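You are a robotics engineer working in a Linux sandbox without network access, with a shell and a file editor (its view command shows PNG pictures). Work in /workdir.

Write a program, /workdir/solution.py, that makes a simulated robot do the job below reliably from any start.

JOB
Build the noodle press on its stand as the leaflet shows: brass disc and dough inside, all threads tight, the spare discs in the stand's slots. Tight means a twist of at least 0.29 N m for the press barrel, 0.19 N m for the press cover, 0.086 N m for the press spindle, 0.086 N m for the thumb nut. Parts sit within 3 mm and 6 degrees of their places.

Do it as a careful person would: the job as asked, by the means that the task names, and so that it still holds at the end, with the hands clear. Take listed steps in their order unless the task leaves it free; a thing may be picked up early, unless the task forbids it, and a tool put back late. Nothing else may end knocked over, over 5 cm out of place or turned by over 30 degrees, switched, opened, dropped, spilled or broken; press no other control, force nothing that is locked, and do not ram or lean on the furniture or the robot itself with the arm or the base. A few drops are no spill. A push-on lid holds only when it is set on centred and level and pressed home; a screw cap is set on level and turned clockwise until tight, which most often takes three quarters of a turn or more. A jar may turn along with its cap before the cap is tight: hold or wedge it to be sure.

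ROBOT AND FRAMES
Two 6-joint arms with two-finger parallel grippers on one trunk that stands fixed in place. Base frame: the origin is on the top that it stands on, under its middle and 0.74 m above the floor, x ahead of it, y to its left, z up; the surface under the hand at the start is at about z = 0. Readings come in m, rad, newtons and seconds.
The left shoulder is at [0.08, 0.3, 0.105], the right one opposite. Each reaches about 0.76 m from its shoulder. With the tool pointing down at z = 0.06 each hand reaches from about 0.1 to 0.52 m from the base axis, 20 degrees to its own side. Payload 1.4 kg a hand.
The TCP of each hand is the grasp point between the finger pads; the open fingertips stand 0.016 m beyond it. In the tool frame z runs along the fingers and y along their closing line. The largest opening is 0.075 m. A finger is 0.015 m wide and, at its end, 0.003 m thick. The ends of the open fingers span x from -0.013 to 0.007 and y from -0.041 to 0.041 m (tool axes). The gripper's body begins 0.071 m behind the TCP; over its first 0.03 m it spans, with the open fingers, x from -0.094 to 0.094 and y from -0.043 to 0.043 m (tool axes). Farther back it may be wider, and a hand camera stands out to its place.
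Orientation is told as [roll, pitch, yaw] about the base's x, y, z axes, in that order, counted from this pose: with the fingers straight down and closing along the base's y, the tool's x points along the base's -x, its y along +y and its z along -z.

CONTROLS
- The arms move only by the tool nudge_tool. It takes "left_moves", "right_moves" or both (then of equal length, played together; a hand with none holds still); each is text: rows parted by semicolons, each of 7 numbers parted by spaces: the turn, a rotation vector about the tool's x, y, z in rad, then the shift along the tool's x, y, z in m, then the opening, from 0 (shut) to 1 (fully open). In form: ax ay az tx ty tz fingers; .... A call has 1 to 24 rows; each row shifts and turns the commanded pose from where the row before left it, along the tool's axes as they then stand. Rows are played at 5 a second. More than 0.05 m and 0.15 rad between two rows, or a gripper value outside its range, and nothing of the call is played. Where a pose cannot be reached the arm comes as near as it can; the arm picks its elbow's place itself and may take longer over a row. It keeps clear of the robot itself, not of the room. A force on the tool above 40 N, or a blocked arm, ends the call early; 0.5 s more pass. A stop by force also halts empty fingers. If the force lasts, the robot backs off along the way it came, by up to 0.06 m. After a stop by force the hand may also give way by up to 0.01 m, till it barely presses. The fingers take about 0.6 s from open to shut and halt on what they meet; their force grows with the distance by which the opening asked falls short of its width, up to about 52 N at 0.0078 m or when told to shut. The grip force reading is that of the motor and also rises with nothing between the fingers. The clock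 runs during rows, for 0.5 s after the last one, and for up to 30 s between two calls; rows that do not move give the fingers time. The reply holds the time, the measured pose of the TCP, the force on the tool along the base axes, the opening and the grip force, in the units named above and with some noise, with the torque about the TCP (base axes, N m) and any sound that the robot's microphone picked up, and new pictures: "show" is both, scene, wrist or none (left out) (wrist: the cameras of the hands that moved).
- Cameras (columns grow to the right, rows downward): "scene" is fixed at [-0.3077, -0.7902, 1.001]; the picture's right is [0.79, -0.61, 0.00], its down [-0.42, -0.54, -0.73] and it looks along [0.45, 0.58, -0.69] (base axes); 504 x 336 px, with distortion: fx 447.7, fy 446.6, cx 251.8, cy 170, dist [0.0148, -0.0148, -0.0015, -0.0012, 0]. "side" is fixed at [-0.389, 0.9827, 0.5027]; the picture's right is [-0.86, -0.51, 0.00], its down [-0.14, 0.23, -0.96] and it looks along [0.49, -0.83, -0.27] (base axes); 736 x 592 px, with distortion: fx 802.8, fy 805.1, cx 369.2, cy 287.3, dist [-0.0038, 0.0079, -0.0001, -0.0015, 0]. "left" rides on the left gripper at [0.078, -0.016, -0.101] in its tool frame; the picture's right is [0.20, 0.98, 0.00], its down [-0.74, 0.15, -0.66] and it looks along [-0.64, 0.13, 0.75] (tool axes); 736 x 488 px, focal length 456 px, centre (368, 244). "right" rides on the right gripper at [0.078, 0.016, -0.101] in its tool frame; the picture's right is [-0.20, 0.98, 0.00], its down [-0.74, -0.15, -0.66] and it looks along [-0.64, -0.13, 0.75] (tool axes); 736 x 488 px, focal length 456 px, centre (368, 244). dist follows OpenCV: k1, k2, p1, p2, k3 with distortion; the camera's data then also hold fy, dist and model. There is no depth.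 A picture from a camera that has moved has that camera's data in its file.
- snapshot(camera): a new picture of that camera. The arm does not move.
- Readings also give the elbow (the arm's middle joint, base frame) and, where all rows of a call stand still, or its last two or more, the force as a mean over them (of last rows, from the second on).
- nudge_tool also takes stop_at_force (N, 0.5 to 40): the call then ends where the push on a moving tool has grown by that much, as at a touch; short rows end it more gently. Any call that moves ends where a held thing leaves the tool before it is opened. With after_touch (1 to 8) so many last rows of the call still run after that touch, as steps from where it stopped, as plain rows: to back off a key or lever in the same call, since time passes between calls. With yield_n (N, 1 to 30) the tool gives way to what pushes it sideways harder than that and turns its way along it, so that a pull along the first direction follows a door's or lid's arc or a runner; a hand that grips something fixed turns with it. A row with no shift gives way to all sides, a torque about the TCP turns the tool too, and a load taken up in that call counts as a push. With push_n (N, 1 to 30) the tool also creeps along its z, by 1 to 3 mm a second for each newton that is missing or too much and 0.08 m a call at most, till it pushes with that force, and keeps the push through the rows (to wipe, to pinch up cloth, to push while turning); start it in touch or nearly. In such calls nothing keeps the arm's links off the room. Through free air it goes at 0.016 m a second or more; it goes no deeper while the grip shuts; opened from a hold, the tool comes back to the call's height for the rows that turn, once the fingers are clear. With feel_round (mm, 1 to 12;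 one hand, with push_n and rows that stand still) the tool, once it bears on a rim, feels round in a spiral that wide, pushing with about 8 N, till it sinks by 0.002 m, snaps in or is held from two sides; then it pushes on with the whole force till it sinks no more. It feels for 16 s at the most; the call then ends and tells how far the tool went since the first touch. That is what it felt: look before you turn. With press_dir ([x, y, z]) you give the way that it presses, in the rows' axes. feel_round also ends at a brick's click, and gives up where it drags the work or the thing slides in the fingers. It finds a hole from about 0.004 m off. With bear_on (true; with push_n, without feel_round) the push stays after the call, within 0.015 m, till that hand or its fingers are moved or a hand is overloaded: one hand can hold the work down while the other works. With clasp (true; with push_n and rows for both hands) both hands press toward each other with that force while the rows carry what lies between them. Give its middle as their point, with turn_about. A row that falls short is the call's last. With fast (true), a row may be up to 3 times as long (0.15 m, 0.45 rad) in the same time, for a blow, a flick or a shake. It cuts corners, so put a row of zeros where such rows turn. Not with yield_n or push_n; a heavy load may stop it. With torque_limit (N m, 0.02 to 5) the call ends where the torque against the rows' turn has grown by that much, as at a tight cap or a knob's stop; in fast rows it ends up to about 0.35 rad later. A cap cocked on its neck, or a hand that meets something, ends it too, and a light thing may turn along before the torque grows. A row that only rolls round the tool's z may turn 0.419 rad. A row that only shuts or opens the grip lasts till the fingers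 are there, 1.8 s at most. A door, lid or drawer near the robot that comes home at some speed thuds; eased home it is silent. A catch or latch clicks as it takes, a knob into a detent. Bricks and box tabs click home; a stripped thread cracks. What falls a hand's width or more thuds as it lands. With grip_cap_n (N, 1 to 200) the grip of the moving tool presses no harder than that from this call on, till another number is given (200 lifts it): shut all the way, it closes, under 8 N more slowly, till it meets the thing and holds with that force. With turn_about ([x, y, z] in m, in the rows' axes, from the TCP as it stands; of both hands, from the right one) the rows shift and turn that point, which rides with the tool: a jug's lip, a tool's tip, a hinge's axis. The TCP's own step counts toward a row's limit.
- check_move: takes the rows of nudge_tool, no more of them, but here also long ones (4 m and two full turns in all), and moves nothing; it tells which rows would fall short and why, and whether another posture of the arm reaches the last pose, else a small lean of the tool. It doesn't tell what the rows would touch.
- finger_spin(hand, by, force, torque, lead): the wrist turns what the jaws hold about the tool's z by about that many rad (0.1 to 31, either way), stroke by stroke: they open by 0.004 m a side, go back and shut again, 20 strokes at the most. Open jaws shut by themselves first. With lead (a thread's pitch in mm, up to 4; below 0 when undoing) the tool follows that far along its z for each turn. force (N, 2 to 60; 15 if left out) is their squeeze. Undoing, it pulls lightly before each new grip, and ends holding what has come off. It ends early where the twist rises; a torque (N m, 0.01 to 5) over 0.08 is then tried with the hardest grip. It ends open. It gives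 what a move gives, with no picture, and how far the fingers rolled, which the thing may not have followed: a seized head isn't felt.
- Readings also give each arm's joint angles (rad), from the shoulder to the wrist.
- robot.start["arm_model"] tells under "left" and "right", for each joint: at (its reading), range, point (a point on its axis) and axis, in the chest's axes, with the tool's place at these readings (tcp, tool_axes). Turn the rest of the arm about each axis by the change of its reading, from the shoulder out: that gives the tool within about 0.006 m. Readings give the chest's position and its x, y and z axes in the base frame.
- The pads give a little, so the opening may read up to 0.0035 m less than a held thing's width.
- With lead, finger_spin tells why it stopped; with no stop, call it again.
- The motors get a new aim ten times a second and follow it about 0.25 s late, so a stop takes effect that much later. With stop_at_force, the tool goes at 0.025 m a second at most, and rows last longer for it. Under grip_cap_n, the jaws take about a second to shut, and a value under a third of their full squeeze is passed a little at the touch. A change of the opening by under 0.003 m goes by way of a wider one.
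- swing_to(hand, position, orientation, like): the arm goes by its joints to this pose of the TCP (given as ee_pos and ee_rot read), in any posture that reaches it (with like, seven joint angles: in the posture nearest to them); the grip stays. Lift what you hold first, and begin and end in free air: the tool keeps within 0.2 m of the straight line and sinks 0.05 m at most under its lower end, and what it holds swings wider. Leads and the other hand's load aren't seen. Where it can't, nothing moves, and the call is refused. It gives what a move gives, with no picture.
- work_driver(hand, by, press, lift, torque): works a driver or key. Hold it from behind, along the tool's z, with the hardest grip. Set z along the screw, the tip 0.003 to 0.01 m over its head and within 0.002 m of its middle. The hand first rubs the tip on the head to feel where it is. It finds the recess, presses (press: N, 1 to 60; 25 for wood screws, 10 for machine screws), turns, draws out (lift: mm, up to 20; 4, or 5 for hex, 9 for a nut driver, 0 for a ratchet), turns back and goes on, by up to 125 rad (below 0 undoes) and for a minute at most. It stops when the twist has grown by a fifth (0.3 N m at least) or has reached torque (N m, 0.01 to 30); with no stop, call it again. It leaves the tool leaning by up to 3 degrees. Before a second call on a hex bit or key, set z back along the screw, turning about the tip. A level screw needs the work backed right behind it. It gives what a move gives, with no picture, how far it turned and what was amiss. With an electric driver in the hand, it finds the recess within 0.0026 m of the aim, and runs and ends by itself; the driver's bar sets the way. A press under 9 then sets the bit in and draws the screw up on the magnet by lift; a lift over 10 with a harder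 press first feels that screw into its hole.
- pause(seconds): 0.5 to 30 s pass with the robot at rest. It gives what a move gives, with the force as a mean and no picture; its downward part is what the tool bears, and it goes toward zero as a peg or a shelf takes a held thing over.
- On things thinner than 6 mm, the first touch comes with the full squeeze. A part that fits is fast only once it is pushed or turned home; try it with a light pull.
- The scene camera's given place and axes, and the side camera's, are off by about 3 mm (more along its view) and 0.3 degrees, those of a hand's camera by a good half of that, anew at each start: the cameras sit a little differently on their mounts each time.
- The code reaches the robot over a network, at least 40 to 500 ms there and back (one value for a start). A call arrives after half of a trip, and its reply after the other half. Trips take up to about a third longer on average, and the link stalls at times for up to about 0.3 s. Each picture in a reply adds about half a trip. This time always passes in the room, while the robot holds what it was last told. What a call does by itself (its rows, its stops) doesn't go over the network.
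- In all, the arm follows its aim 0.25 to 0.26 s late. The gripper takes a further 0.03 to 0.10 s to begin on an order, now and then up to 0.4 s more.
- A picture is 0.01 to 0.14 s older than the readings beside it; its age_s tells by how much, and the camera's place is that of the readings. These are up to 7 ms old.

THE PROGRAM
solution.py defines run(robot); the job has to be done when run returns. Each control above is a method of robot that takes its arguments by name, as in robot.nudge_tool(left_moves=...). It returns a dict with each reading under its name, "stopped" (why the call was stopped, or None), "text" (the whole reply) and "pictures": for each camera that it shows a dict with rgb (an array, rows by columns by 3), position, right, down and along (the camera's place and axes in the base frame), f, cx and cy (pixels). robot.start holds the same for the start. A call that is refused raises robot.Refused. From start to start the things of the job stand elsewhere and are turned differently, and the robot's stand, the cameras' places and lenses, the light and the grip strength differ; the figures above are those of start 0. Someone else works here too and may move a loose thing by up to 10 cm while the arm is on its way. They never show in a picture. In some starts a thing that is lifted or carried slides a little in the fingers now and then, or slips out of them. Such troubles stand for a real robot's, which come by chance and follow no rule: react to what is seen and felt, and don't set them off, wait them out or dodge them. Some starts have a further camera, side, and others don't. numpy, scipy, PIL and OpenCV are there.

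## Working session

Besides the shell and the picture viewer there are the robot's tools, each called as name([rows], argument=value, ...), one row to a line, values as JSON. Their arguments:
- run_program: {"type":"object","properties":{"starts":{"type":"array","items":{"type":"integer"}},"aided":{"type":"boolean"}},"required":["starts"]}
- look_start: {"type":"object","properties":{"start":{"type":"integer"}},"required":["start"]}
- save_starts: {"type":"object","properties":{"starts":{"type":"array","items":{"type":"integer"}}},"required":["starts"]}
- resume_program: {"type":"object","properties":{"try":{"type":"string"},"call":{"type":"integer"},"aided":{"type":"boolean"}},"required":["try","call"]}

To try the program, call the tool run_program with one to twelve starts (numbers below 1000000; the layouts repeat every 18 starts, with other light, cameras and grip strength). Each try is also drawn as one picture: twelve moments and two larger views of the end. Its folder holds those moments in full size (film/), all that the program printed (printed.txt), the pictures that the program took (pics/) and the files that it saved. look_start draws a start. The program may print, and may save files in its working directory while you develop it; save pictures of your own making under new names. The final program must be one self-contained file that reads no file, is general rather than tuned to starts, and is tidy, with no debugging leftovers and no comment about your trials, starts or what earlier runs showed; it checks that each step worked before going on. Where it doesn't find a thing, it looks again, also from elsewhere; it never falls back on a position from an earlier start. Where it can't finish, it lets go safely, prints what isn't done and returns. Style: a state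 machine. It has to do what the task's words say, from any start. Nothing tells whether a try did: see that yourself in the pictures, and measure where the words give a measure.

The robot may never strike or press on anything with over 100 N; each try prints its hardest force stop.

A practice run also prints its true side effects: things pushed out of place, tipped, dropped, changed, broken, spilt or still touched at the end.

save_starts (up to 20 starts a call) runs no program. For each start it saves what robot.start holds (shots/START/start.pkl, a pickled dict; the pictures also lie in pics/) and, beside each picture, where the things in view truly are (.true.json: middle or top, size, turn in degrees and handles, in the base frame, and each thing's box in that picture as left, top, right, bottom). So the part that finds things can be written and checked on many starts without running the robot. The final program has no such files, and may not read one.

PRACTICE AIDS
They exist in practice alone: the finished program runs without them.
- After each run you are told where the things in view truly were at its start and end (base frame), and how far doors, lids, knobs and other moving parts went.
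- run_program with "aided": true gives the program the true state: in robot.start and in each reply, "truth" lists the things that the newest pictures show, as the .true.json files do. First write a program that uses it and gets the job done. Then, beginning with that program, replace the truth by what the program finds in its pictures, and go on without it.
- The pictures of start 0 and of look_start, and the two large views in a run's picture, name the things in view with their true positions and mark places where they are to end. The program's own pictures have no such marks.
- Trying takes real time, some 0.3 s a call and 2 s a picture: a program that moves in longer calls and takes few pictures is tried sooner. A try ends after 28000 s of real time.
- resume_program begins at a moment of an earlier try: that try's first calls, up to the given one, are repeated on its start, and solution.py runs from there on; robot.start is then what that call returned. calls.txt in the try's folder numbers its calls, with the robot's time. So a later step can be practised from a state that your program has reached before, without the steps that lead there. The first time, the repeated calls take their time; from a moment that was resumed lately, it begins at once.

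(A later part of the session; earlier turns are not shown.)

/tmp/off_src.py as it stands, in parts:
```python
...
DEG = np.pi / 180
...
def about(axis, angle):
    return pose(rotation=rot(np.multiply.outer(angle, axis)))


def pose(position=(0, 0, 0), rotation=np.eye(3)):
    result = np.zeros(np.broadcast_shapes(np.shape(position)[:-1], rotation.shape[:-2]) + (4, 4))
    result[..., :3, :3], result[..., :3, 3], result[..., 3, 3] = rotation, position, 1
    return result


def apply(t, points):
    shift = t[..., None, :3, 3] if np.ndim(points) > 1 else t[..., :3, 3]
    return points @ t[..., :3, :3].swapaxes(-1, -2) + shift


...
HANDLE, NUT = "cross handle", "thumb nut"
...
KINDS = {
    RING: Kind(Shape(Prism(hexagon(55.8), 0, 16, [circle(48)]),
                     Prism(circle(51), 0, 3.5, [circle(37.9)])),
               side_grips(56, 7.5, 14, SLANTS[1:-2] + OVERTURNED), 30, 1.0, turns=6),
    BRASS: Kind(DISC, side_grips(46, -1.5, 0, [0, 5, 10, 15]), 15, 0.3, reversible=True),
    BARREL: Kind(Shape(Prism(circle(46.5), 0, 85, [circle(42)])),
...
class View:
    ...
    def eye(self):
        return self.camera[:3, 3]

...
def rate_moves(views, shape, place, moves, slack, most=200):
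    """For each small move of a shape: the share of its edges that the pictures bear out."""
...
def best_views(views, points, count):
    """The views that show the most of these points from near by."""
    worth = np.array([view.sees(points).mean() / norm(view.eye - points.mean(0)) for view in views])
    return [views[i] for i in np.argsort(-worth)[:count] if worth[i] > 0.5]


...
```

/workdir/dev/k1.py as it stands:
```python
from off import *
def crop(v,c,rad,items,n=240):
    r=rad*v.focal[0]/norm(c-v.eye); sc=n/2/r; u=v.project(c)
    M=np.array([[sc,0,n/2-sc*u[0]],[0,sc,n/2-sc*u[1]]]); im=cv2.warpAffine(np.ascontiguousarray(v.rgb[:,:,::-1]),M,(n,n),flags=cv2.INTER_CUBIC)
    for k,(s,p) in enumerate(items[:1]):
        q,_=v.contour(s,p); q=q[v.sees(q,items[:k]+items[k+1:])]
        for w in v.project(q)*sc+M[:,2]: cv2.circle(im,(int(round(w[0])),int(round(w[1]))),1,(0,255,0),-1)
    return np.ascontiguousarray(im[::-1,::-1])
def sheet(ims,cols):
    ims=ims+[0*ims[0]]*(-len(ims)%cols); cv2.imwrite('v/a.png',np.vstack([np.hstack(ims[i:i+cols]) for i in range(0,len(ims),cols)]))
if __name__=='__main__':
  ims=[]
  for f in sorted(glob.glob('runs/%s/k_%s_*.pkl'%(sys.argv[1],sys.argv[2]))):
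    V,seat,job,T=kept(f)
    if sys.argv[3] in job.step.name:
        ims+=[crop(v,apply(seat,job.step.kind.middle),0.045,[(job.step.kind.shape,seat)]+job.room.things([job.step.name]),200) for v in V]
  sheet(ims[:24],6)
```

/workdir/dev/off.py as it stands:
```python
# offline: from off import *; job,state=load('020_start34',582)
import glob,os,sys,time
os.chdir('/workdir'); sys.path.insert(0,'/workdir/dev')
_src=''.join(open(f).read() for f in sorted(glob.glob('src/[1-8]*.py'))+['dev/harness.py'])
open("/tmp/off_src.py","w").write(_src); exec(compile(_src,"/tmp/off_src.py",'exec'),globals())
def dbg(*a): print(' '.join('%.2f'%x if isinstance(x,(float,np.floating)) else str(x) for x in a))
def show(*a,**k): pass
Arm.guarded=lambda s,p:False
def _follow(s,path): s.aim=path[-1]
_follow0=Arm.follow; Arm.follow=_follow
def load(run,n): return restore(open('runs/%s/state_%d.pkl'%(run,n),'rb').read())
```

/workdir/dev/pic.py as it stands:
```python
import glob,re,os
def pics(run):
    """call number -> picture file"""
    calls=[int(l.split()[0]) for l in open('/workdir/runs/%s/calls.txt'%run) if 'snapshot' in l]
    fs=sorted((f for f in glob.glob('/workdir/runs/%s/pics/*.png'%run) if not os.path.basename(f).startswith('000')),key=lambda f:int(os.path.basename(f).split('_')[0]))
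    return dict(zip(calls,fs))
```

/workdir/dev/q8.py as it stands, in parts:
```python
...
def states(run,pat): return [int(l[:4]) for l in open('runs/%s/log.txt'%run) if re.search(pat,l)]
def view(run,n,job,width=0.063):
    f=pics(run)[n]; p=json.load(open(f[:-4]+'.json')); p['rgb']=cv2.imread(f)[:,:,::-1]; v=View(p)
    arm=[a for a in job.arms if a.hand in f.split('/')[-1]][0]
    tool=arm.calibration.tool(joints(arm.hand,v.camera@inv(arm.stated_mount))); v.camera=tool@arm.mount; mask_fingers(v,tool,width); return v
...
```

```bash
cd /workdir; cat src/25_parts.py src/30_vision.py
```

```text
# ---------------------------------------------------------------------------------------------
# The things of the job
# ---------------------------------------------------------------------------------------------

RING, BRASS, BARREL, DOUGH = "six-sided ring", "brass disc", "press barrel", "dough roll"
PISTON, COVER, SPINDLE = "piston", "press cover", "press spindle"
HANDLE, NUT = "cross handle", "thumb nut"
STEEL, COPPER, BLACK = SPARES = "steel disc", "copper disc", "black disc"

# The board with its rack and its rests for parts. Its frame lies on the table under its middle.
# The stand is loose on it; its frame lies on the floor of its socket.
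BOARD = Shape(
    Prism(rectangle(259.6, 599.4), 1.5, 11.7, bevel=2, spacing=6),
    Prism(rectangle(53.7, 88.6, -89.8, 0), 12, 23.1, spacing=4),
    Prism(circle(27.6, 85, -255), 12, 40, [circle(12.9, 85, -255, 20)], spacing=4),
    Prism(circle(24, 10, 165, 20), 12, 20, spacing=4),
    *(Prism(rectangle(8, 36, x, -255), 12, 20, spacing=6) for x in (-70, -20)))
SLOT_Y = {STEEL: -67, COPPER: -97, BLACK: -127}
STAND = Shape(
    Prism(rectangle(110.2, 205.5, 0, -45), -24.6, 0, bevel=4.4, spacing=4),
    Prism(circle(76.25), 0, 6.4, [hexagon(57.35)], spacing=3),
    Prism(rectangle(53.7, 88, 0, -97), 0, 10.7,
          [rectangle(41, 7.2, 0, y) for y in SLOT_Y.values()], spacing=4))
STAND_ON_BOARD = pose([0.04, 0.025, 0.038])
ON_EDGE = about(X, np.pi / 2) @ pose(-MM * Z)
LAID_OUT = {BRASS: pose([0.01, 0.165, 0.02]), SPINDLE: pose([0.085, -0.255, 0.012]),
            HANDLE: pose([-0.045, -0.255, 0.02]),
            **{name: pose([-0.089, y, 0.035]) @ ON_EDGE
               for name, y in ((STEEL, -0.03), (BLACK, 0), (COPPER, 0.03))}}

# What the hands keep away from: the table, the leaflet that leans behind the board, the room that
# the platter takes up beside the board, and the camera's pole between the arms.
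TABLE = Shape(Prism(rectangle(3000, 3000), -100, 0, spacing=3000))
LEAFLET = Shape(Prism(rectangle(2, 420, 1), 0, 297, spacing=8))
LEAFLET_ROOM = Shape(Prism(rectangle(100, 430, 46), -20, 300, spacing=600))
LEAFLET_LEAN = pose(5 * MM * Z) @ about(Y, 30 * DEG)
PLATTER = Shape(Prism(rectangle(254, 170, 110, 510), 0, 13, spacing=300),
                Prism(rectangle(215, 130, 110, 510), 13, 42, spacing=300))
POLE = Shape(Prism(circle(110), 0, 45, spacing=500), Prism(circle(70), 45, 250, spacing=500))

PAD = np.array([0, 0, 10]) * MM  # the point between the finger pads that takes a part's axis
FULL_OPENING = 0.075


class Grip(NamedTuple):
    """The tool's pose in a part's frame, the part's width there and how much it is disliked."""
    tool: np.ndarray
    width: float
    cost: float

    @property
    def opening(self):
        return min(self.width + 16 * MM, FULL_OPENING)

    def centred(self, held):
        """A part's pose in the tool frame once the fingers have brought it square between them."""
        point = apply(held @ self.tool, PAD)
        return twisted(held, np.r_[-point[1] * Y, turn_onto((held @ self.tool)[:3, 1], Y)], point)

    def fits(self, width):
        return min(0.7 * self.width, self.width - 4.5 * MM) < width < self.width + 4.5 * MM


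def side_grips(width, low, high, pitches):
    """Grips across a part's axis, the fingertips down to low or, from the other end, to high."""
    grips = []
    for pitch in np.array(pitches) * DEG:
        beyond = 6 * abs(np.cos(pitch)) + 7 * abs(np.sin(pitch))
        height = low + beyond if np.cos(pitch) >= 0 else high - beyond
        tool = pose(height * MM * Z) @ about(Y, np.pi - pitch) @ pose(-PAD)
        grips.append(Grip(tool, width * MM, 0.6 * abs(np.sin(pitch - 0.1))))
    return grips


class Kind:
    """A part's shape, the grips on it, its squeeze and weight in N, and the turns that leave it the
    same. A soft part has another shape while it is pinched."""

    def __init__(self, shape, grips, squeeze, weight, turns=24, reversible=False, pinched=None):
        self.shape, self.grips, self.squeeze, self.weight = shape, grips, squeeze, weight
        self.pinched = pinched or shape
        self.middle = shape.rows[:, 2].max() / 2 * Z
        self.symmetries = about(Z, np.arange(turns) * 2 * np.pi / turns)
        self.over = turn_about(shape.prisms[0].corners.mean(0), np.pi * X)
        if reversible:
            self.symmetries = np.concatenate([self.symmetries, self.symmetries @ self.over])
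        self.tools = np.array([self.symmetries @ grip.tool for grip in grips])
        rows, chosen = shape.rows, [0]
        points = rows[:, :3] - rows[:, 12:13] * rows[:, 9:12] * np.abs(rows[:, 8:9])
        for _ in range(29):
            chosen.append(norm(points[:, None] - points[chosen], axis=2).min(1).argmax())
        self.corners = points[chosen]


SLANTS = [-60, -45, -30, -20, -10, 0, 8, 15, 22, 30, 37, 45, 52, 60]
OVERTURNED = [120, 135, 150, 165, 180, 195, 210, 225, 240]
DISC = Shape(Prism(circle(46.2), 0, 2))
FACE_GRIP = Grip(pose([0, 0.011, 0.001]) @ about(X, np.pi / 2) @ pose(-PAD), 2 * MM, 0.0)
SQUARE = Prism(rectangle(8.4, 8.4), 83, 93, spacing=1)
KINDS = {
    RING: Kind(Shape(Prism(hexagon(55.8), 0, 16, [circle(48)]),
                     Prism(circle(51), 0, 3.5, [circle(37.9)])),
               side_grips(56, 7.5, 14, SLANTS[1:-2] + OVERTURNED), 30, 1.0, turns=6),
    BRASS: Kind(DISC, side_grips(46, -1.5, 0, [0, 5, 10, 15]), 15, 0.3, reversible=True),
    BARREL: Kind(Shape(Prism(circle(46.5), 0, 85, [circle(42)])),
                 side_grips(47, 58, 27, SLANTS + [68, -68, 112, 248] + OVERTURNED), 45, 2.2),
    DOUGH: Kind(Shape(Prism(circle(38), 0, 56, bevel=6)),
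                side_grips(38, 38, 0, SLANTS + [68]), 3.5, 0.8, reversible=True,
                pinched=Shape(Prism(circle(1) * [39.5, 33], 0, 56, bevel=6))),
    PISTON: Kind(Shape(Prism(circle(39.1), 1.5, 11.5), Prism(circle(12.4), 11.5, 24)),
                 side_grips(12, 13.5, 0, SLANTS) + side_grips(39, 2, 11, OVERTURNED), 20, 0.3),
    COVER: Kind(Shape(Prism(circle(56), 0, 16, bevel=0.6),
                      Prism(circle(21.1), 16, 25.7, [circle(12)], bevel=0.5, spacing=1)),
                side_grips(56, 3, 14, SLANTS + OVERTURNED), 40, 1.7),
    SPINDLE: Kind(Shape(Prism(circle(9.7), 1, 71), Prism(circle(24.3), 71, 83, spacing=1), SQUARE,
                        Prism(circle(6.1, corners=16), 93, 103, bevel=1, spacing=1)),
                  side_grips(24, 68, 0, SLANTS), 40, 0.9),
    HANDLE: Kind(Shape(Prism(rectangle(109.8, 20.1), 0, 10.1, [rectangle(10.2, 10.2)], bevel=3.8)),
                 [Grip(shifted(tool, x * X), width, cost + 15 * abs(x)) for x in (0, -0.033)
                  for tool, width, cost in side_grips(20, 2, 0, SLANTS)],
                 30, 0.3, turns=2, reversible=True),
    NUT: Kind(Shape(Prism(circle(26), 0, 12.4, [circle(7.5, corners=24)], bevel=0.5, spacing=1),
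                    Dome((24.9, 12.4), (21.3, 16.2), (8.4, 18.6), (0.1, 18.9))),
              side_grips(26, 4, 14, SLANTS + OVERTURNED), 30, 0.5),
    **{name: Kind(DISC, [FACE_GRIP], 15, 0.3, turns=72, reversible=True) for name in SPARES}}
LOOSE = (BARREL, RING, COVER, DOUGH, PISTON, NUT)
INNER = (BRASS, DOUGH, PISTON)


# ---------------------------------------------------------------------------------------------
# Vision: shapes are fitted to the edges in pictures
# ---------------------------------------------------------------------------------------------

def camera_pose(picture):
    axes = np.c_[picture["right"], picture["down"], picture["along"]]
    return pose(picture["position"], Rotation.from_matrix(axes).as_matrix())


class View:
    """One picture with its camera's pose, a mask of the pixels that show the room, and what stood
    in the way as it was taken."""

    def __init__(self, picture):
        self.focal = np.array([picture["f"], picture.get("fy", picture["f"])])
        self.centre = np.array([picture["cx"], picture["cy"]]) - 0.5
        self.lens = np.vstack([np.c_[np.diag(self.focal), self.centre], Z])
        self.rgb = np.ascontiguousarray(picture["rgb"], np.uint8)
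        if "dist" in picture:
            self.rgb = cv2.undistort(self.rgb, self.lens, np.array(picture["dist"], float))
        self.camera = camera_pose(picture)
        self.free = np.zeros(self.rgb.shape[:2], np.uint8)
        self.free[3:-3, 3:-3] = 1
        self.edge_maps, self.blockers = {}, []

    @property
    @lru_cache(6)
    def lab(self):
        lab = cv2.cvtColor(self.rgb.astype(np.float32) / 255, cv2.COLOR_RGB2Lab)
        return cv2.GaussianBlur(lab, (0, 0), 0.6)

    @property
    def eye(self):
        return self.camera[:3, 3]

    def project(self, points):
        local = (points - self.eye) @ self.camera[:3, :3]
        return local[..., :2] / np.maximum(local[..., 2:], 1e-4) * self.focal + self.centre

    def rays(self, pixels):
        flat = (pixels - self.centre) / self.focal
        return np.concatenate([flat, np.ones_like(flat[..., :1])], -1) @ self.camera[:3, :3].T

    def index(self, pixels):
        rows, columns = self.free.shape
        return (np.clip(pixels[..., 1] + 0.5, 0, rows - 1).astype(int),
                np.clip(pixels[..., 0] + 0.5, 0, columns - 1).astype(int))

    def outline(self, points):
        """A mask of the pixels that a convex body with these corners covers."""
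        mask = np.zeros_like(self.free)
        if ((points - self.eye) @ self.camera[:3, 2]).min() > 0.01:
            hull = cv2.convexHull(np.round(self.project(points)).astype(np.int32))
            cv2.fillConvexPoly(mask, hull, 1)
        return mask

    def without(self, things):
        """The same view with the pixels of these things masked."""
        view = copy(self)
        view.free = self.free.copy()
        for shape, place in things:
            for prism in shape.prisms:
                view.free[self.outline(apply(place, prism.corners)) > 0] = 0
        view.free = cv2.erode(view.free, np.ones((7, 7), np.uint8))
        return view

    def sees(self, points, others=()):
        seen = self.free[self.index(self.project(points))] > 0
        seen[seen] = ~hidden(points[seen], self.eye, [*others, *self.blockers])
        return seen

    def contour(self, shape, place):
        """The shape's edge points that face the camera, with their normals in the picture."""
        points, tangents = shape.contour(apply(inv(place), self.eye))
        points, tangents = apply(place, points), tangents @ place[:3, :3].T
        along = unit(self.project(points + 1e-4 * tangents) - self.project(points))
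        return points, np.c_[-along[:, 1], along[:, 0]]

    def edges_near(self, pixels, normals, reach):
        """Offsets along each normal at which the picture has an edge, and how clear each is."""
        steps = np.arange(-reach - 4, reach + 5)
        tangents = np.c_[normals[:, 1], -normals[:, 0]]
        profile = 0
        for side in (-2, -1, 0, 1, 2):
            grid = (pixels + side * tangents)[:, None] + steps[:, None] * normals[:, None]
            profile += cv2.remap(self.lab, grid.astype(np.float32), None, cv2.INTER_LINEAR,
                                 borderMode=cv2.BORDER_REPLICATE) / 5
        slope = norm(profile[:, 2:] - profile[:, :-2], axis=2) / 2
        before, middle, after = slope[:, 2:-4], slope[:, 3:-3], slope[:, 4:-2]
        rise = np.maximum(middle - np.minimum(slope[:, :-6], slope[:, 6:]), 0)
        peak = (middle >= before) & (middle > after)
        fine = (after - before) / np.maximum(2 * (2 * middle - before - after), 1e-6)
        offsets = steps[4:-4] + np.clip(fine, -0.5, 0.5)
        free = self.free[self.index(pixels[:, None] + offsets[..., None] * normals[:, None])]
        return offsets, peak * free * clearness(rise)

    def edge_map(self, slack):
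        """For eight directions and every other pixel: how much more of an edge lies near it than
        all around, in percent."""
        if slack not in self.edge_maps:
            dx, dy = (cv2.Sobel(self.lab, -1, *order, scale=1 / 8) for order in ((1, 0), (0, 1)))
            xx, xy, yy = (cv2.GaussianBlur(cv2.transform(a * b, np.ones((1, 3))), (0, 0), 0.7)
                          for a, b in ((dx, dx), (dx, dy), (dy, dy)))
            strength = np.sqrt(np.hypot(xx - yy, 2 * xy))
            clear = clearness(np.maximum(strength - 0.8 * cv2.blur(strength, (9, 9)), 0) * 1.5)
            angle = np.arctan2(2 * xy, xx - yy)
            disc = cv2.getStructuringElement(cv2.MORPH_ELLIPSE, (2 * slack + 1,) * 2)
            maps = []
            for k in range(8):
                match = np.clip(2 * np.cos(angle - np.float32(k * np.pi / 4)) - 0.8, 0, 1)
                grown = cv2.dilate((100 * clear * match).astype(np.uint8), disc)
                clutter = cv2.blur(grown, (61, 61))
                maps.append(cv2.GaussianBlur(grown, (0, 0), 0.5 * slack).astype(np.int16) - clutter)
            self.edge_maps[slack] = np.array(maps)[:, ::2, ::2].astype(np.int8)
        return self.edge_maps[slack]


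def clearness(rise):
    return rise ** 2 / (rise ** 2 + 1.5 * rise + 1.5)


def direction_bin(normals):
    return np.round(np.arctan2(normals[:, 1], normals[:, 0]) * 8 / np.pi).astype(int) % 8


def rate_moves(views, shape, place, moves, slack, most=200):
    """For each small move of a shape: the share of its edges that the pictures bear out."""
    hits, counts = np.zeros(len(moves)), np.zeros(len(moves))
    for view in views:
        points, normals = view.contour(shape, place)
        stride = len(points) // most + 1
        points = np.c_[points, np.ones(len(points))][::stride].astype(np.float32)
        matrices = (view.lens @ inv(view.camera)[:3] @ moves).astype(np.float32)
        across, down, depth = matrices.transpose(1, 0, 2) @ points.T
        depth = np.maximum(depth, 1e-4)
        free = view.free[::2, ::2]
        height, width = free.shape
        pixels = (np.clip(down / depth / 2 + 0.5, 0, height - 1).astype(np.int32) * width
                  + np.clip(across / depth / 2 + 0.5, 0, width - 1).astype(np.int32))
        found = view.edge_map(slack).take(pixels + direction_bin(normals[::stride]) * free.size)
        free = free.take(pixels).astype(np.int8)
        hits += (found * free).mean(1) / 100
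        counts += free.mean(1)
    return hits / (counts + 0.5)


class Fit:
    """Fits a shape's pose to pictures, starting from a guess with a known covariance.

    place is the result, information what the pictures tell of it (for twists about the pivot),
    score the share of its edges that were found, and count how many were looked for.
    """

    def __init__(self, views, shape, guess, covariance, reaches=(6, 3), others=(), pivot=None,
                 start=None):
        self.pivot = guess[:3, 3] if pivot is None else pivot
        self.place = guess if start is None else start
        self.information, self.score, self.count = np.zeros((6, 6)), 0.0, 0
        prior = inv(covariance)
        for reach in reaches:
            found = [self.sample(view, shape, reach, others) for view in views]
            found = [sample for sample in found if sample]
            if not found:
                self.score, self.count = 0.0, 0
                return
            slopes, offsets, weights = (np.vstack(column) for column in zip(*found))
            gone, step = twist_between(guess, self.place, self.pivot), np.zeros(6)
            for spread in np.geomspace(reach / 2, max(0.7, reach / 5), 8):
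                misses = offsets - (slopes @ step)[:, None]
                likely = weights * np.exp(-0.5 * (misses / spread) ** 2)
                share = likely / (likely.sum(1, keepdims=True) + 0.25) / (1.5 * spread) ** 2
                self.information = (slopes.T * share.sum(1)) @ slopes
                pull = slopes.T @ (share * offsets).sum(1) - prior @ gone
                step = np.linalg.solve(self.information + prior, pull)
            self.place = twisted(self.place, step, self.pivot)
            self.score, self.count = likely.max(1).mean(), len(slopes)

    @property
    def merit(self):
        return self.score * self.count / (self.count + 20)

    @property
    def evidence(self):
        """How many more edge points were found than chance would have."""
        return (self.score - 0.25) * self.count

    def sample(self, view, shape, reach, others):
        points, normals = view.contour(shape, self.place)
        seen = view.sees(points, others)
        if not seen.any():
            return None
        points, normals = points[seen], normals[seen]
        pixels = view.project(points)
        push = np.stack([((view.project(points + 1e-5 * axis) - pixels) * normals).sum(1) / 1e-5
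                         for axis in (X, Y, Z)], 1)
        slopes = np.c_[push, np.cross(points - self.pivot, push)]
        return (slopes, *view.edges_near(pixels, normals, reach))


def spread(shift_mm, turn_deg, axes=np.eye(3)):
    """The covariance of a twist with these deviations along and about the given axes."""
    both = np.kron(np.eye(2), axes[:3, :3])
    deviations = np.r_[np.ones(3) * shift_mm * MM, np.ones(3) * turn_deg * DEG]
    return both @ np.diag(deviations ** 2) @ both.T


def search(views, shape, guess, covariance, pivot, others=(), slack=5, count=3000):
    """Like a Fit, for a guess that may be too far off: it starts from the best of many moves."""
    twists = np.random.default_rng(0).multivariate_normal(np.zeros(6), covariance, count)
    moves = twisted(np.eye(4), twists, pivot)
    best = np.argsort(-rate_moves(views, shape, guess, moves, slack))[:4]
    fits = [Fit(views, shape, guess, 3 * covariance, (2 * slack + 2, slack + 2, 4, 2), others,
                pivot, start) for start in (guess, *(moves[best] @ guess))]
    return max(fits, key=lambda fit: fit.merit)


def trace(views, shape, guess, covariance, pivot, others):
    """A Fit, with a search to follow where it finds too little."""
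    fit = Fit(views, shape, guess, covariance, (6, 4, 2), others, pivot)
    if fit.score > 0.42 or fit.count < 30:
        return fit
    wider = search(views, shape, guess, covariance, pivot, others)
    return wider if wider.merit > fit.merit + 0.04 else fit
```

```bash
cd /workdir; cat src/20_shapes.py | sed -n 1,110p; cat dev/q8.py; sed -n 1,12p runs/035_start135/calls.txt | cut -c1-200; ls runs/035_start135/pics | wc -l
```

```text
# ---------------------------------------------------------------------------------------------
# Shapes: everything is a stack of upright prisms, given in millimetres
# ---------------------------------------------------------------------------------------------

ROUND = 12  # an outline with so many corners stands for a circle


def circle(diameter, x=0, y=0, corners=40):
    angles = np.arange(corners) * 2 * np.pi / corners
    return (np.c_[np.cos(angles), np.sin(angles)] * diameter / 2 + [x, y]) * MM


def hexagon(flats, x=0, y=0):
    return circle(flats / np.cos(30 * DEG), x, y, 6)


def rectangle(length, width, x=0, y=0):
    return (np.array([[1, 1], [-1, 1], [-1, -1], [1, -1]]) * [length / 2, width / 2] + [x, y]) * MM


def side_normals(outline):
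    along = unit(np.roll(outline, -1, 0) - outline)
    return np.c_[along[:, 1], -along[:, 0]]


def distance_beside(outline, points):
    if len(outline) >= ROUND:
        centre = outline.mean(0)
        return norm(points[..., :2] - centre, axis=-1) - norm(outline[0] - centre)
    normals = side_normals(outline)
    return (points[..., :2] @ normals.T - (normals * outline).sum(1)).max(-1)


def span_inside(outline, grow, points, rays):
    """Where along each ray it enters and leaves a convex outline."""
    normals = side_normals(outline)
    room = (normals * outline).sum(1) + grow - points[:, :2] @ normals.T
    speed = rays[:, :2] @ normals.T + 1e-12
    cut = room / speed
    return np.where(speed < 0, cut, -np.inf).max(1), np.where(speed > 0, cut, np.inf).min(1)


class Prism:
    """A convex outline with convex holes, drawn out between two heights."""

    def __init__(self, outline, low, high, holes=(), bevel=0.0, spacing=2.0):
        self.outline, self.holes = outline, holes
        self.low, self.high, self.bevel = low * MM, high * MM, bevel * MM
        self.spacing = spacing * MM
        self.corners = np.array([[*corner, z] for z in (self.low, self.high) for corner in outline])

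    def edges(self):
        """Rows of point, tangent, the two face normals, bevel and sharpness along all edges."""
        rows = []

        def add(a, b, face, other, bevel, sharp):
            count = max(1, round(norm(b - a) / self.spacing))
            for part in (np.arange(count) + 0.5) / count:
                rows.append([*(a + part * (b - a)), *unit(b - a), *face, *other, bevel, sharp])

        for outline, way in [(self.outline, 1)] + [(hole, -1) for hole in self.holes]:
            faces = np.c_[way * side_normals(outline), np.zeros(len(outline))]
            bevel = self.bevel if way > 0 else 0
            for i, (a, b) in enumerate(zip(outline, np.roll(outline, -1, 0))):
                for z, face in ((self.low, -Z), (self.high, Z)):
                    add(np.r_[a, z], np.r_[b, z], face, faces[i], bevel, bevel < 5 * MM)
                if way > 0:
                    sharp = len(outline) < ROUND
                    add(np.r_[a, self.low + bevel], np.r_[a, self.high - bevel],
                        faces[i - 1], faces[i], bevel * sharp, sharp)
        return np.array(rows)

    def hides(self, points, eye):
        slack = 0.3 * self.bevel + 0.25 * MM
        rays = eye - points
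        heights = np.array([[self.low + slack], [self.high - slack]])
        cuts = (heights - points[:, 2]) / (rays[:, 2] + 1e-12)
        enter, leave = span_inside(self.outline, -slack, points, rays)
        enter = np.maximum(np.maximum(enter, cuts.min(0)), 0)
        leave = np.minimum(np.minimum(leave, cuts.max(0)), 1)
        hidden = enter < leave
        for hole in self.holes:
            first, last = span_inside(hole, slack, points, rays)
            hidden &= (first > enter) | (last < leave)
        return hidden

    def distance(self, points):
        """About how far the points lie outside of it."""
        beside = distance_beside(self.outline, points)
        for hole in self.holes:
            beside = np.maximum(beside, -distance_beside(hole, points))
        over = np.maximum(self.low - points[..., 2], points[..., 2] - self.high)
        return np.where((beside > 0) & (over > 0), np.hypot(beside, over), np.maximum(beside, over))


class Dome(Prism):
    """A round cap, given by diameters and their heights. Only its outline shows."""

    def __init__(self, *profile):
        self.rings = np.array([np.c_[circle(diameter), np.full(40, z * MM)] for diameter, z in profile])
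        super().__init__(circle(profile[1][0]), profile[0][1], profile[1][1])

    def edges(self):
        rings, nexts = self.rings, np.roll(self.rings, -1, 1)
        faces = unit(np.cross((nexts - rings)[:-1], np.diff(rings, axis=0)))
        rows = [((rings + nexts)[1:-1] / 2, unit(nexts - rings)[1:-1], faces[:-1], faces[1:])]
        rows += [(rings[:-1] + part * np.diff(rings, axis=0), unit(np.diff(rings, axis=0)),
                  np.roll(faces, 1, 1), faces) for part in np.arange(0.1, 1, 0.2)]
        rows = np.vstack([np.concatenate(row, -1).reshape(-1, 12) for row in rows])
        return np.c_[rows, np.zeros((len(rows), 2))]
from k1 import *
import off,json,re
from pic import pics
off.dbg=lambda *a:0
def states(run,pat): return [int(l[:4]) for l in open('runs/%s/log.txt'%run) if re.search(pat,l)]
def view(run,n,job,width=0.063):
    f=pics(run)[n]; p=json.load(open(f[:-4]+'.json')); p['rgb']=cv2.imread(f)[:,:,::-1]; v=View(p)
    arm=[a for a in job.arms if a.hand in f.split('/')[-1]][0]
    tool=arm.calibration.tool(joints(arm.hand,v.camera@inv(arm.stated_mount))); v.camera=tool@arm.mount; mask_fingers(v,tool,width); return v
def unwrap(v,place,zs,half=60,n=120,r=23.25):
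    e=apply(inv(place),v.eye); a=heading(e)+np.linspace(-half,half,n)*DEG
    P=np.stack(np.broadcast_arrays(r*MM*np.cos(a)[None],r*MM*np.sin(a)[None],zs[:,None]),-1)
    return cv2.remap(v.rgb,v.project(apply(place,P.reshape(-1,3))).reshape(len(zs),n,2).astype(np.float32),None,cv2.INTER_CUBIC)
if __name__=='__main__':
  ims=[]
  for run in ['024_start%d'%s for s in(41,42,44,48,45,38,53,51)]:
    job,_=load(run,states(run,'== pick press barrel')[-1]); n=states(run,'refit press barrel')
    v=view(run,n[-1],job); pl=job.room.places[BARREL]; K=KINDS[BARREL]
    pl=search([v],K.shape,pl,spread(2.5,1),apply(pl,K.middle)).place
    tip=apply(v.camera@inv(job.arms[0].mount),PAD)
    if apply(inv(pl),tip)[2]<0.04: pl=pl@turn_about(K.middle,np.pi*X)
    im=np.ascontiguousarray(unwrap(v,pl,(85-np.arange(-3,19,0.08))*MM,n=190)[:,:,::-1])
    for z in range(0,19,2): cv2.line(im,(0,int((z+3)/.08)),(8,int((z+3)/.08)),(0,0,255)); cv2.putText(im,str(z),(9,int((z+3)/.08)+4),0,.35,(0,0,255))
    ims.append(im)
  for k in (0,1):
   for run in ['024_start%d'%s for s in(41,42,44,48,45,38,53,51)]:
    for f in sorted(glob.glob('runs/%s/k_aim_*.pkl'%run)):
        V,g,job,T=kept(f)
        if job.step.name==BARREL:
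            v=V[min(k,len(V)-2)]; pl=search([v],K.shape,g,spread(2.5,1),g[:3,3]).place
            if pl[2,2]<0: pl=pl@turn_about(K.middle,np.pi*X)
            im=np.ascontiguousarray(unwrap(v,pl,np.arange(-3,19,0.08)*MM,n=190)[:,:,::-1]); ims.append(im)
            for z in range(0,19,2): cv2.line(im,(0,int((z+3)/.08)),(8,int((z+3)/.08)),(0,0,255))
            break
  sheet(ims,8)
1 1.5 s nudge_tool
2 3.9 s nudge_tool
3 5.0 s swing_to
4 5.3 s snapshot
5 7.2 s nudge_tool
6 9.7 s nudge_tool
7 10.7 s swing_to
8 11.0 s snapshot
9 11.6 s snapshot
10 12.0 s snapshot
11 14.9 s check_move
12 17.6 s nudge_tool
478
```

```bash
cd /workdir/dev; export OMP_NUM_THREADS=1 OPENBLAS_NUM_THREADS=1; cat > h1.py <<'E'
from q8 import *
run='035_start135'
job,_=load(run,794)
ns=[n for n in states(run,' cal ') if 700<n<=794]
V=[view(run,n,job,0) for n in ns]
K=KINDS[HANDLE]; true=pose([.107,-.049,0])@about(Z,77*DEG)
for yaw in (77,-13):
  true=pose([.107,-.049,0])@about(Z,yaw*DEG)
  near=best_views(V,apply(true,K.corners),6)
  print(yaw,rate_moves(near,K.shape,true,np.eye(4)[None],3))
sheet([crop(v,true[:3,3],0.08,[(K.shape,true)],330) for v in near],3)
E
python3 h1.py
```

```text
77 [0.39]
-13 [0.06]
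```

View /workdir/v/a.png

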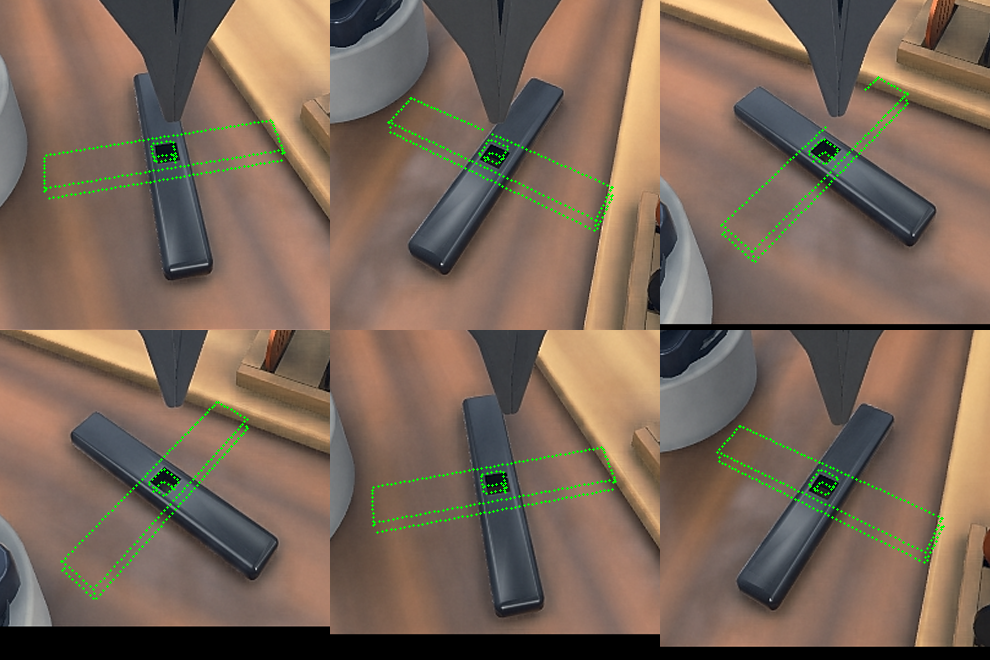

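```bash
cd /workdir; for r in runs/0[12]*_start* runs/03[35]_start*; do [ -f $r/log.txt ] || continue; awk -v r=$r '/==/{s=$0} /SETBACK/{print r, substr(s,1,50), "|", substr($0,20,90)}' $r/log.txt | grep -i "left the\|between the" | head -3; done | cut -c1-200; ls -d runs/0[12]*_start* runs/03[35]_start* | wc -l; grep -l "choose_step black" runs/*/log.txt | wc -l
```

```text
runs/020_start19  296   506 == pick dough roll real 809 | stopped in row 4 (left hand): the held thing left the tool; the commanded pose is now the 
runs/020_start19  307   528 == pick dough roll real 829 | stopped in row 4 (left hand): the held thing left the tool; the commanded pose is now the 
runs/020_start19  317   544 == pick dough roll real 845 | stopped in row 4 (left hand): the held thing left the tool; the commanded pose is now the 
runs/020_start31  247   427 == pick dough roll real 673 | stopped in row 4 (left hand): the held thing left the tool; the commanded pose is now the 
runs/020_start31  258   448 == pick dough roll real 694 | stopped in row 4 (right hand): the held thing left the tool; the commanded pose is now the
runs/020_start31  269   469 == pick dough roll real 718 | stopped in row 4 (right hand): the held thing left the tool; the commanded pose is now the
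runs/023_start31  816  1354 == screw press spindle real 1795 | stopped in row 3 (left hand): the held thing left the tool; the commanded pose is now the 
runs/023_start35  295   382 == insert dough roll real 539 | stopped in row 1 (left hand): the held thing left the tool; the commanded pose is now the 
runs/023_start35  498   644 == screw press cover real 867 | stopped in row 2 (right hand): the held thing left the tool; the commanded pose is now the
runs/024_start38  265   356 == pick dough roll real 432 | stopped in row 1 (right hand): the held thing left the tool; the commanded pose is now the
runs/024_start38  282   378 == recover dough roll real 448 | stopped in row 1 (right hand): the held thing left the tool; the commanded pose is now the
runs/024_start38  286   383 == pick dough roll real 452 | stopped in row 1 (right hand): the held thing left the tool; the commanded pose is now the
runs/024_start51  274   366 == pick dough roll real 420 | stopped in row 1 (left hand): the held thing left the tool; the commanded pose is now the 
runs/024_start51  293   391 == pick dough roll real 439 | stopped in row 1 (right hand): the held thing left the tool; the commanded pose is now the
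runs/024_start51  311   415 == pick dough roll real 461 | stopped in row 1 (left hand): the held thing left the tool; the commanded pose is now the 
runs/024_start53  272   445 == pick dough roll real 492 | stopped in row 1 (left hand): the held thing left the tool; the commanded pose is now the 
runs/033_start97  811  1115 == regrip thumb nut real 1540 | stopped in row 10 (right hand): the held thing left the tool; the commanded pose is now th
runs/035_start131  789  1137 == pick thumb nut real 1476 | stopped in row 6 (left hand): the held thing left the tool; the commanded pose is now the 
runs/035_start135  687  1152 == regrip cross handle real 1461 | stopped in row 20 (right hand): the held thing left the tool; the commanded pose is now th
97
20
```

```bash
cd /workdir; grep -n "==\|SETBACK\|!!\|find\|in hand\|width\|refit\|grasp" runs/035_start131/log.txt | sed -n '/pick thumb/,/aim thumb/p' | cut -c1-200 | head -50; for r in runs/02[345]_start* runs/03[35]_start*; do awk -v r=$r '/==/{s=$4" "$5" "$6} /in hand/{g=$(NF-2); if (g>0.08) print r, s, $0}' $r/log.txt; done | cut -c6-190 | head -60
```

```text
924: 789  1137 == pick thumb nut real 1476
925: 789  1137 grasp left grip 10 pitch 37.00 total 1.17 take 0.93 min 0.75 0.20 relays 0
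929: 795  1148 refit thumb nut 0.50 141 [-0.57 -1.38  0.   -0.25 -0.03  0.11]
931: 797  1151 refit thumb nut 0.50 153 [ 0.18  0.29  0.46 -0.17 -0.1  -0.09]
936: 802  1158 width 24.40 26.50
937: 803  1160   !! MOVED thumb nut [0.164, 0.001, 0.01] [0.167, 0.003, 0.01] 172.00 0
938: 803  1160   !! stopped in row 6 (left hand): the held thing left the tool; the commanded pose is now the measured one
939: 803  1160 SETBACK stopped in row 6 (left hand): the held thing left the tool; the commanded pose is now the measured one
940: 803  1160 == recover thumb nut real 1497
941: 805  1162 == find thumb nut real 1498
949: 816  1177 find thumb nut 0.46 (array([164.45,   7.45,   9.44]), np.float64(0.0))
950: 816  1177 == pick thumb nut real 1512
951: 816  1177 grasp left grip 10 pitch 37.00 total 1.19 take 0.95 min 0.78 0.20 relays 0
955: 822  1190 refit thumb nut 0.49 141 [-0.41 -0.9   0.39 -0.31 -0.07  0.1 ]
957: 824  1193 refit thumb nut 0.47 153 [ 0.12 -0.14  0.33 -0.2  -0.11 -0.12]
962: 829  1200 width 23.80 26.20
963: 830  1202   !! MOVED thumb nut [0.167, 0.003, 0.01] [0.166, 0.005, 0.038] 172.00 0
965: 831  1202 in hand 0.63 88 [-0.02  0.13 -0.41  0.04 -0.16 -0.02] gain 0.03 width 23.80
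966: 831  1202 == carry thumb nut real 1533
968: 833  1207 == aim thumb nut real 1538
023_start18 pick six-sided ring   99   125 in hand 0.48 242 [ 0.84  1.08 -0.46 -0.12  0.03 -0.2 ] width 55.70
023_start18 aim brass disc  143   173 in hand 0.83 88 [ 0.03  0.01 -0.02  0.06 -0.02  0.14] width 45.50
023_start18 aim brass disc  151   182 in hand 0.84 87 [ 0.09  0.05 -0.14 -0.11  0.1   0.2 ] width 45.50
023_start18 pick press barrel  186   217 in hand 0.73 186 [ 0.44 -0.45  0.08  0.23  0.06  0.27] width 46.40
023_start18 aim press barrel  189   221 in hand 0.66 186 [ 0.17 -0.06 -0.25 -0.01 -0.21  0.09] width 46.40
023_start18 pick dough roll  293   379 in hand 0.62 64 [-1.29 -1.08  1.71  1.    0.45  1.93] width 31.30
023_start18 aim dough roll  296   382 in hand 0.63 64 [-0.19  0.08 -0.07  0.74  0.69  1.59] width 31.30
023_start18 aim dough roll  304   394 in hand 0.67 63 [-0.21 -0.02  0.18  0.45  0.44  1.28] width 31.30
023_start18 pick piston real  346   434 in hand 0.44 131 [ 0.03  0.02 -0.41  0.02 -0.45  0.3 ] width 11.90
023_start18 aim piston real  349   438 in hand 0.59 132 [-0.15 -0.07 -0.22  0.1   2.09  0.2 ] width 11.90
023_start18 aim piston real  357   449 in hand 0.62 132 [ 0.04  0.   -0.02  0.07 -0.06  0.1 ] width 11.90
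023_start18 aim press cover  403   500 in hand 0.48 244 [ 0.02  0.02  0.03  0.13  0.15 -0.1 ] width 53.90
023_start18 pick cross handle  789  1057 in hand 0.50 132 [ 1.86 -0.4  -1.89 -0.36 -0.3   0.42] width 19.40
023_start18 pick thumb nut  851  1125 in hand 0.76 67 [-0.5  -0.73  0.61 -0.46  0.93  0.1 ] width 23.80
023_start18 aim thumb nut  885  1164 in hand 0.68 82 [ 0.62  0.19 -1.21 -0.18 -0.53  0.23] width 23.80
023_start18 aim thumb nut  893  1173 in hand 0.60 81 [ 0.03  0.13 -0.05 -0.64 -0.24  0.62] width 23.80
023_start18 aim steel disc 1088  1519 in hand 0.61 49 [ 0.03  0.   -0.21 -0.1   0.37  0.08] width 1.40
023_start18 aim copper disc 1144  1595 in hand 0.68 51 [ 0.24  0.04 -0.37  0.07  0.22  0.09] width 1.70
023_start19 pick brass disc  142   216 in hand 0.74 89 [-0.21  0.25  0.08 -0.29  0.08  0.08] width 45.50
023_start19 aim brass disc  153   231 in hand 0.70 90 [ 0.35 -0.03 -0.61 -0.11  0.17  0.19] width 45.50
023_start19 pick press barrel  179   268 in hand 0.72 189 [-0.01 -0.73  0.11  0.09 -0.01  0.25] width 45.20
023_start19 pick piston real  348   548 in hand 0.59 130 [-0.22 -0.3  -0.15 -0.55  1.75  0.13] width 11.60
023_start19 aim press cover  398   619 in hand 0.52 258 [ 0.16 -0.03 -0.15  0.11  0.26 -0.4 ] width 55.40
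023_start19 pick press spindle  511   821 in hand 0.44 221 [ 0.74  0.31 -1.47  1.7   0.22  2.32] width 23.10
023_start19 pick cross handle  777  1281 in hand 0.60 130 [ 0.68  1.09 -0.97 -0.8  -0.02  0.7 ] width 19.50
023_start19 aim cross handle  780  1287 in hand 0.58 126 [ 0.13 -0.18 -0.15 -0.8   0.04  0.88] width 19.10
023_start19 pick thumb nut  932  1479 in hand 0.72 85 [-0.11  0.48  0.62 -0.15  0.49 -0.  ] width 24.80
023_start19 aim steel disc 1169  1957 in hand 0.78 51 [-0.05 -0.04 -0.16  0.1   0.04  0.15] width 1.70
023_start19 aim copper disc 1205  2007 in hand 0.72 51 [-0.06  0.01  0.23  0.    0.17  0.08] width 1.70
023_start19 aim black disc 1250  2076 in hand 0.72 51 [-0.31  0.02  0.69  0.19  0.19  0.3 ] width 1.30
023_start21 aim brass disc  153   247 in hand 0.74 87 [-0.2   0.04  0.3  -0.33 -0.33  0.11] width 45.40
023_start21 pick press barrel  178   283 in hand 0.61 186 [ 0.23  0.25  0.22  0.32 -0.    0.21] width 46.40
023_start21 aim press barrel  181   288 in hand 0.66 184 [ 0.22 -0.11 -0.3  -0.11 -0.04  0.1 ] width 46.40
023_start21 aim press barrel  189   299 in hand 0.65 184 [ 0.07 -0.02 -0.04 -0.06  0.08 -0.2 ] width 46.40
023_start21 pick dough roll  290   495 in hand 0.42 68 [-0.29  0.68  0.35  2.52 -0.81  2.24] width 31.60
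023_start21 aim dough roll  293   500 in hand 0.49 67 [ 0.12 -0.11  0.15 -0.2  -0.29  0.94] width 31.60
023_start21 aim dough roll  301   512 in hand 0.53 68 [-0.25  0.04  0.03  1.02  0.93  1.53] width 31.60
023_start21 pick piston real  344   572 in hand 0.63 129 [-0.81  0.27  0.31 -0.57  2.03  0.34] width 11.60
023_start21 aim piston real  347   579 in hand 0.49 129 [ 0.27 -0.18  0.04 -0.49 -2.53  0.21] width 11.60
023_start21 aim press cover  395   651 in hand 0.43 261 [ 2.58 -0.01 -0.06  0.27 -0.95  0.28] width 54.80
023_start21 aim press cover  403   662 in hand 0.41 262 [ 0.02  0.02 -0.01  0.22  0.09  0.15] width 54.80
023_start21 pick cross handle  753  1309 in hand 0.50 137 [ 2.5   0.38 -2.94 -1.12  0.03  0.33] width 19.70
023_start21 pick cross handle  787  1364 in hand 0.60 131 [ 3.08 -0.02 -5.34  0.1   0.9   0.16] width 19.20
023_start21 aim cross handle  790  1371 in hand 0.58 129 [-0.09 -0.05  0.22 -1.11 -0.01  0.71] width 19.20
023_start21 pick thumb nut  834  1434 in hand 0.50 80 [ 3.09 -1.34 -6.21 -1.43 -6.13  1.31] width 24.60
023_start21 aim thumb nut  903  1533 in hand 0.35 113 [ 0.48 -2.38  0.65  0.87  3.45 -1.7 ] width 23.80
023_start21 aim thumb nut  973  1629 in hand 0.46 102 [ 2.97  0.06  4.   -1.72 11.96  2.5 ] width 23.80
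023_start21 aim thumb nut  981  1643 in hand 0.42 102 [-0.45  0.1   2.58 -1.04  3.34  2.  ] width 23.80
023_start28 aim six-sided ring  101   170 in hand 0.50 219 [ 0.07  0.07 -0.23 -0.06 -0.56  1.17] width 55.60
023_start28 aim six-sided ring  209   244 in hand 0.53 220 [-0.2   0.02  0.3   0.33 -0.05  0.26] width 55.60
023_start28 aim brass disc  308   399 in hand 0.66 85 [ 0.18  0.1  -0.3   0.06  0.23  0.09] width 45.20
023_start28 pick dough roll  433   630 in hand 0.55 62 [-0.94 -0.18  1.16  0.92 -0.5   1.21] width 31.60
023_start28 aim dough roll  436   635 in hand 0.65 62 [-0.34  0.2   0.01  0.68  1.14  1.61] width 31.60
023_start28 aim dough roll  444   646 in hand 0.72 63 [-0.25  0.01  0.06  0.24  0.74  0.79] width 31.60
023_start28 pick piston real  486   710 in hand 0.61 134 [-1.01 -0.23  0.71 -0.52  2.55  0.13] width 12.00
023_start28 aim piston real  489   715 in hand 0.54 133 [-0.18  0.03  0.38  0.24  0.3  -0.4 ] width 12.00
023_start31 pick six-sided ring  108   177 in hand 0.46 228 [ 0.21  0.2   0.08 -0.16 -0.03  0.21] width 55.80
023_start31 aim brass disc  161   252 in hand 0.65 87 [ 0.07  0.08 -0.06 -0.24  0.12  0.  ] width 45.40
023_start31 pick dough roll  300   499 in hand 0.40 68 [ 0.02 -0.64  1.61 -0.88 -4.56  0.39] width 29.50
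023_start31 pick press cover  401   639 in hand 0.50 259 [ 0.36 -0.3   0.01  0.28  0.25  0.44] width 55.40
```

```bash
cd /workdir; cp -r src src_old8; cat src/10_geom.py | sed -n 60,92p; sed -n 110,188p src/20_shapes.py; grep -n "JOINT_LOW\|JOINT_HIGH" src/40_kin.py | head -3
```

```text
    return pose(twist[..., :3]) @ turn_about(pivot, twist[..., 3:]) @ t


def twist_between(a, b, pivot=None):
    pivot = a[:3, 3] if pivot is None else pivot
    step = b @ inv(a)
    return np.r_[apply(step, pivot) - pivot, rotvec(step)]


def turn_onto(a, b):
    """The shortest turn that takes direction a to direction b."""
    axis = np.cross(a, b)
    return unit(axis) * np.arctan2(norm(axis), a @ b)


def wrap(angle, period=2 * np.pi):
    return (angle + period / 2) % period - period / 2


def tilt(place):
    return np.arccos(np.clip(place[2, 2], -1, 1))


def lean_of(place):
    """The turn that has taken an axis from the upright or the level, whichever is nearer."""
    axis = place[:3, 2]
    return turn_onto(unit(axis * (Z if abs(axis[2]) > 0.7 else X + Y)), axis)


def heading(v):
    return np.arctan2(v[..., 1], v[..., 0])


        return np.c_[rows, np.zeros((len(rows), 2))]


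class Shape:
    def __init__(self, *prisms):
        self.prisms = prisms
        self.rows = np.vstack([prism.edges() for prism in prisms])

    def hides(self, points, eye):
        return np.any([prism.hides(points, eye) for prism in self.prisms], 0)

    def distance(self, points):
        return np.min([prism.distance(points) for prism in self.prisms], 0)

    def contour(self, eye):
        """Points and tangents of the edges that an eye sees, all in the shape's own frame."""
        rays = eye - self.rows[:, :3]
        one, two = (rays * self.rows[:, 6:9]).sum(1) > 0, (rays * self.rows[:, 9:12]).sum(1) > 0
        shown = (one != two) | (one & (self.rows[:, 13] > 0))
        rows, rays, border = self.rows[shown], rays[shown], (one != two)[shown]
        outward = unit(rows[:, 6:9] + rows[:, 9:12])
        grazing = unit(np.cross(rows[:, 3:6], rays))
        grazing *= np.sign((grazing * outward).sum(1))[:, None]
        bulge = np.where(border[:, None], grazing, outward) - np.sqrt(2) * outward
        points = rows[:, :3] + rows[:, 12:13] * bulge
        seen = ~self.hides(points, eye)
        return points[seen], rows[seen, 3:6]


class Group:
    """Several shapes, each at its place, that count as one."""

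    def __init__(self, members):
        self.members = members

    def contour(self, eye):
        found = []
        for index, (shape, place) in enumerate(self.members):
            points, tangents = shape.contour(apply(inv(place), eye))
            points, tangents = apply(place, points), tangents @ place[:3, :3].T
            seen = ~hidden(points, eye, self.members[:index] + self.members[index + 1:])
            found.append((points[seen], tangents[seen]))
        return [np.vstack(column) for column in zip(*found)]


class Balls(NamedTuple):
    centres: np.ndarray
    radii: np.ndarray

    def hides(self, points, eye):
        rays, offsets = unit(eye - points)[:, None], self.centres - points[:, None]
        along = np.clip((offsets * rays).sum(2), 0, norm(eye - points, axis=1)[:, None])
        return (norm(offsets - along[..., None] * rays, axis=2) < self.radii + 2 * MM).any(1)


def hidden(points, eye, things):
    """Which points lie behind any of these pairs of a shape and its place."""
    behind = np.zeros(len(points), bool)
    for shape, place in things:
        back = inv(place)
        behind[~behind] = shape.hides(apply(back, points[~behind]), apply(back, eye))
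    return behind


class Wires:
    """Edges that are always in sight."""

    def __init__(self, lines):
        points, tangents = [], []
        for a, b in lines:
            count = int(norm(b - a) / MM) + 2
            points += [a + (b - a) * (i + 0.5) / count for i in range(count)]
            tangents += [unit(b - a)] * count
        self.points, self.tangents = np.array(points), np.array(tangents)

    def contour(self, eye):
        return self.points, self.tangents


9:JOINT_LOW = np.array([-2.5, -1.5359, 0.035 - np.pi / 2, -1.5359 - np.pi / 2, -1.5359, -2.0595])
10:JOINT_HIGH = np.array([2.5, 2.059, 3.054 - np.pi / 2, 1.5359 - np.pi / 2, 1.5359, 2.0595])
96:        return np.minimum(np.minimum(angles - JOINT_LOW, JOINT_HIGH - angles).min(-1), bend - 0.25)
```

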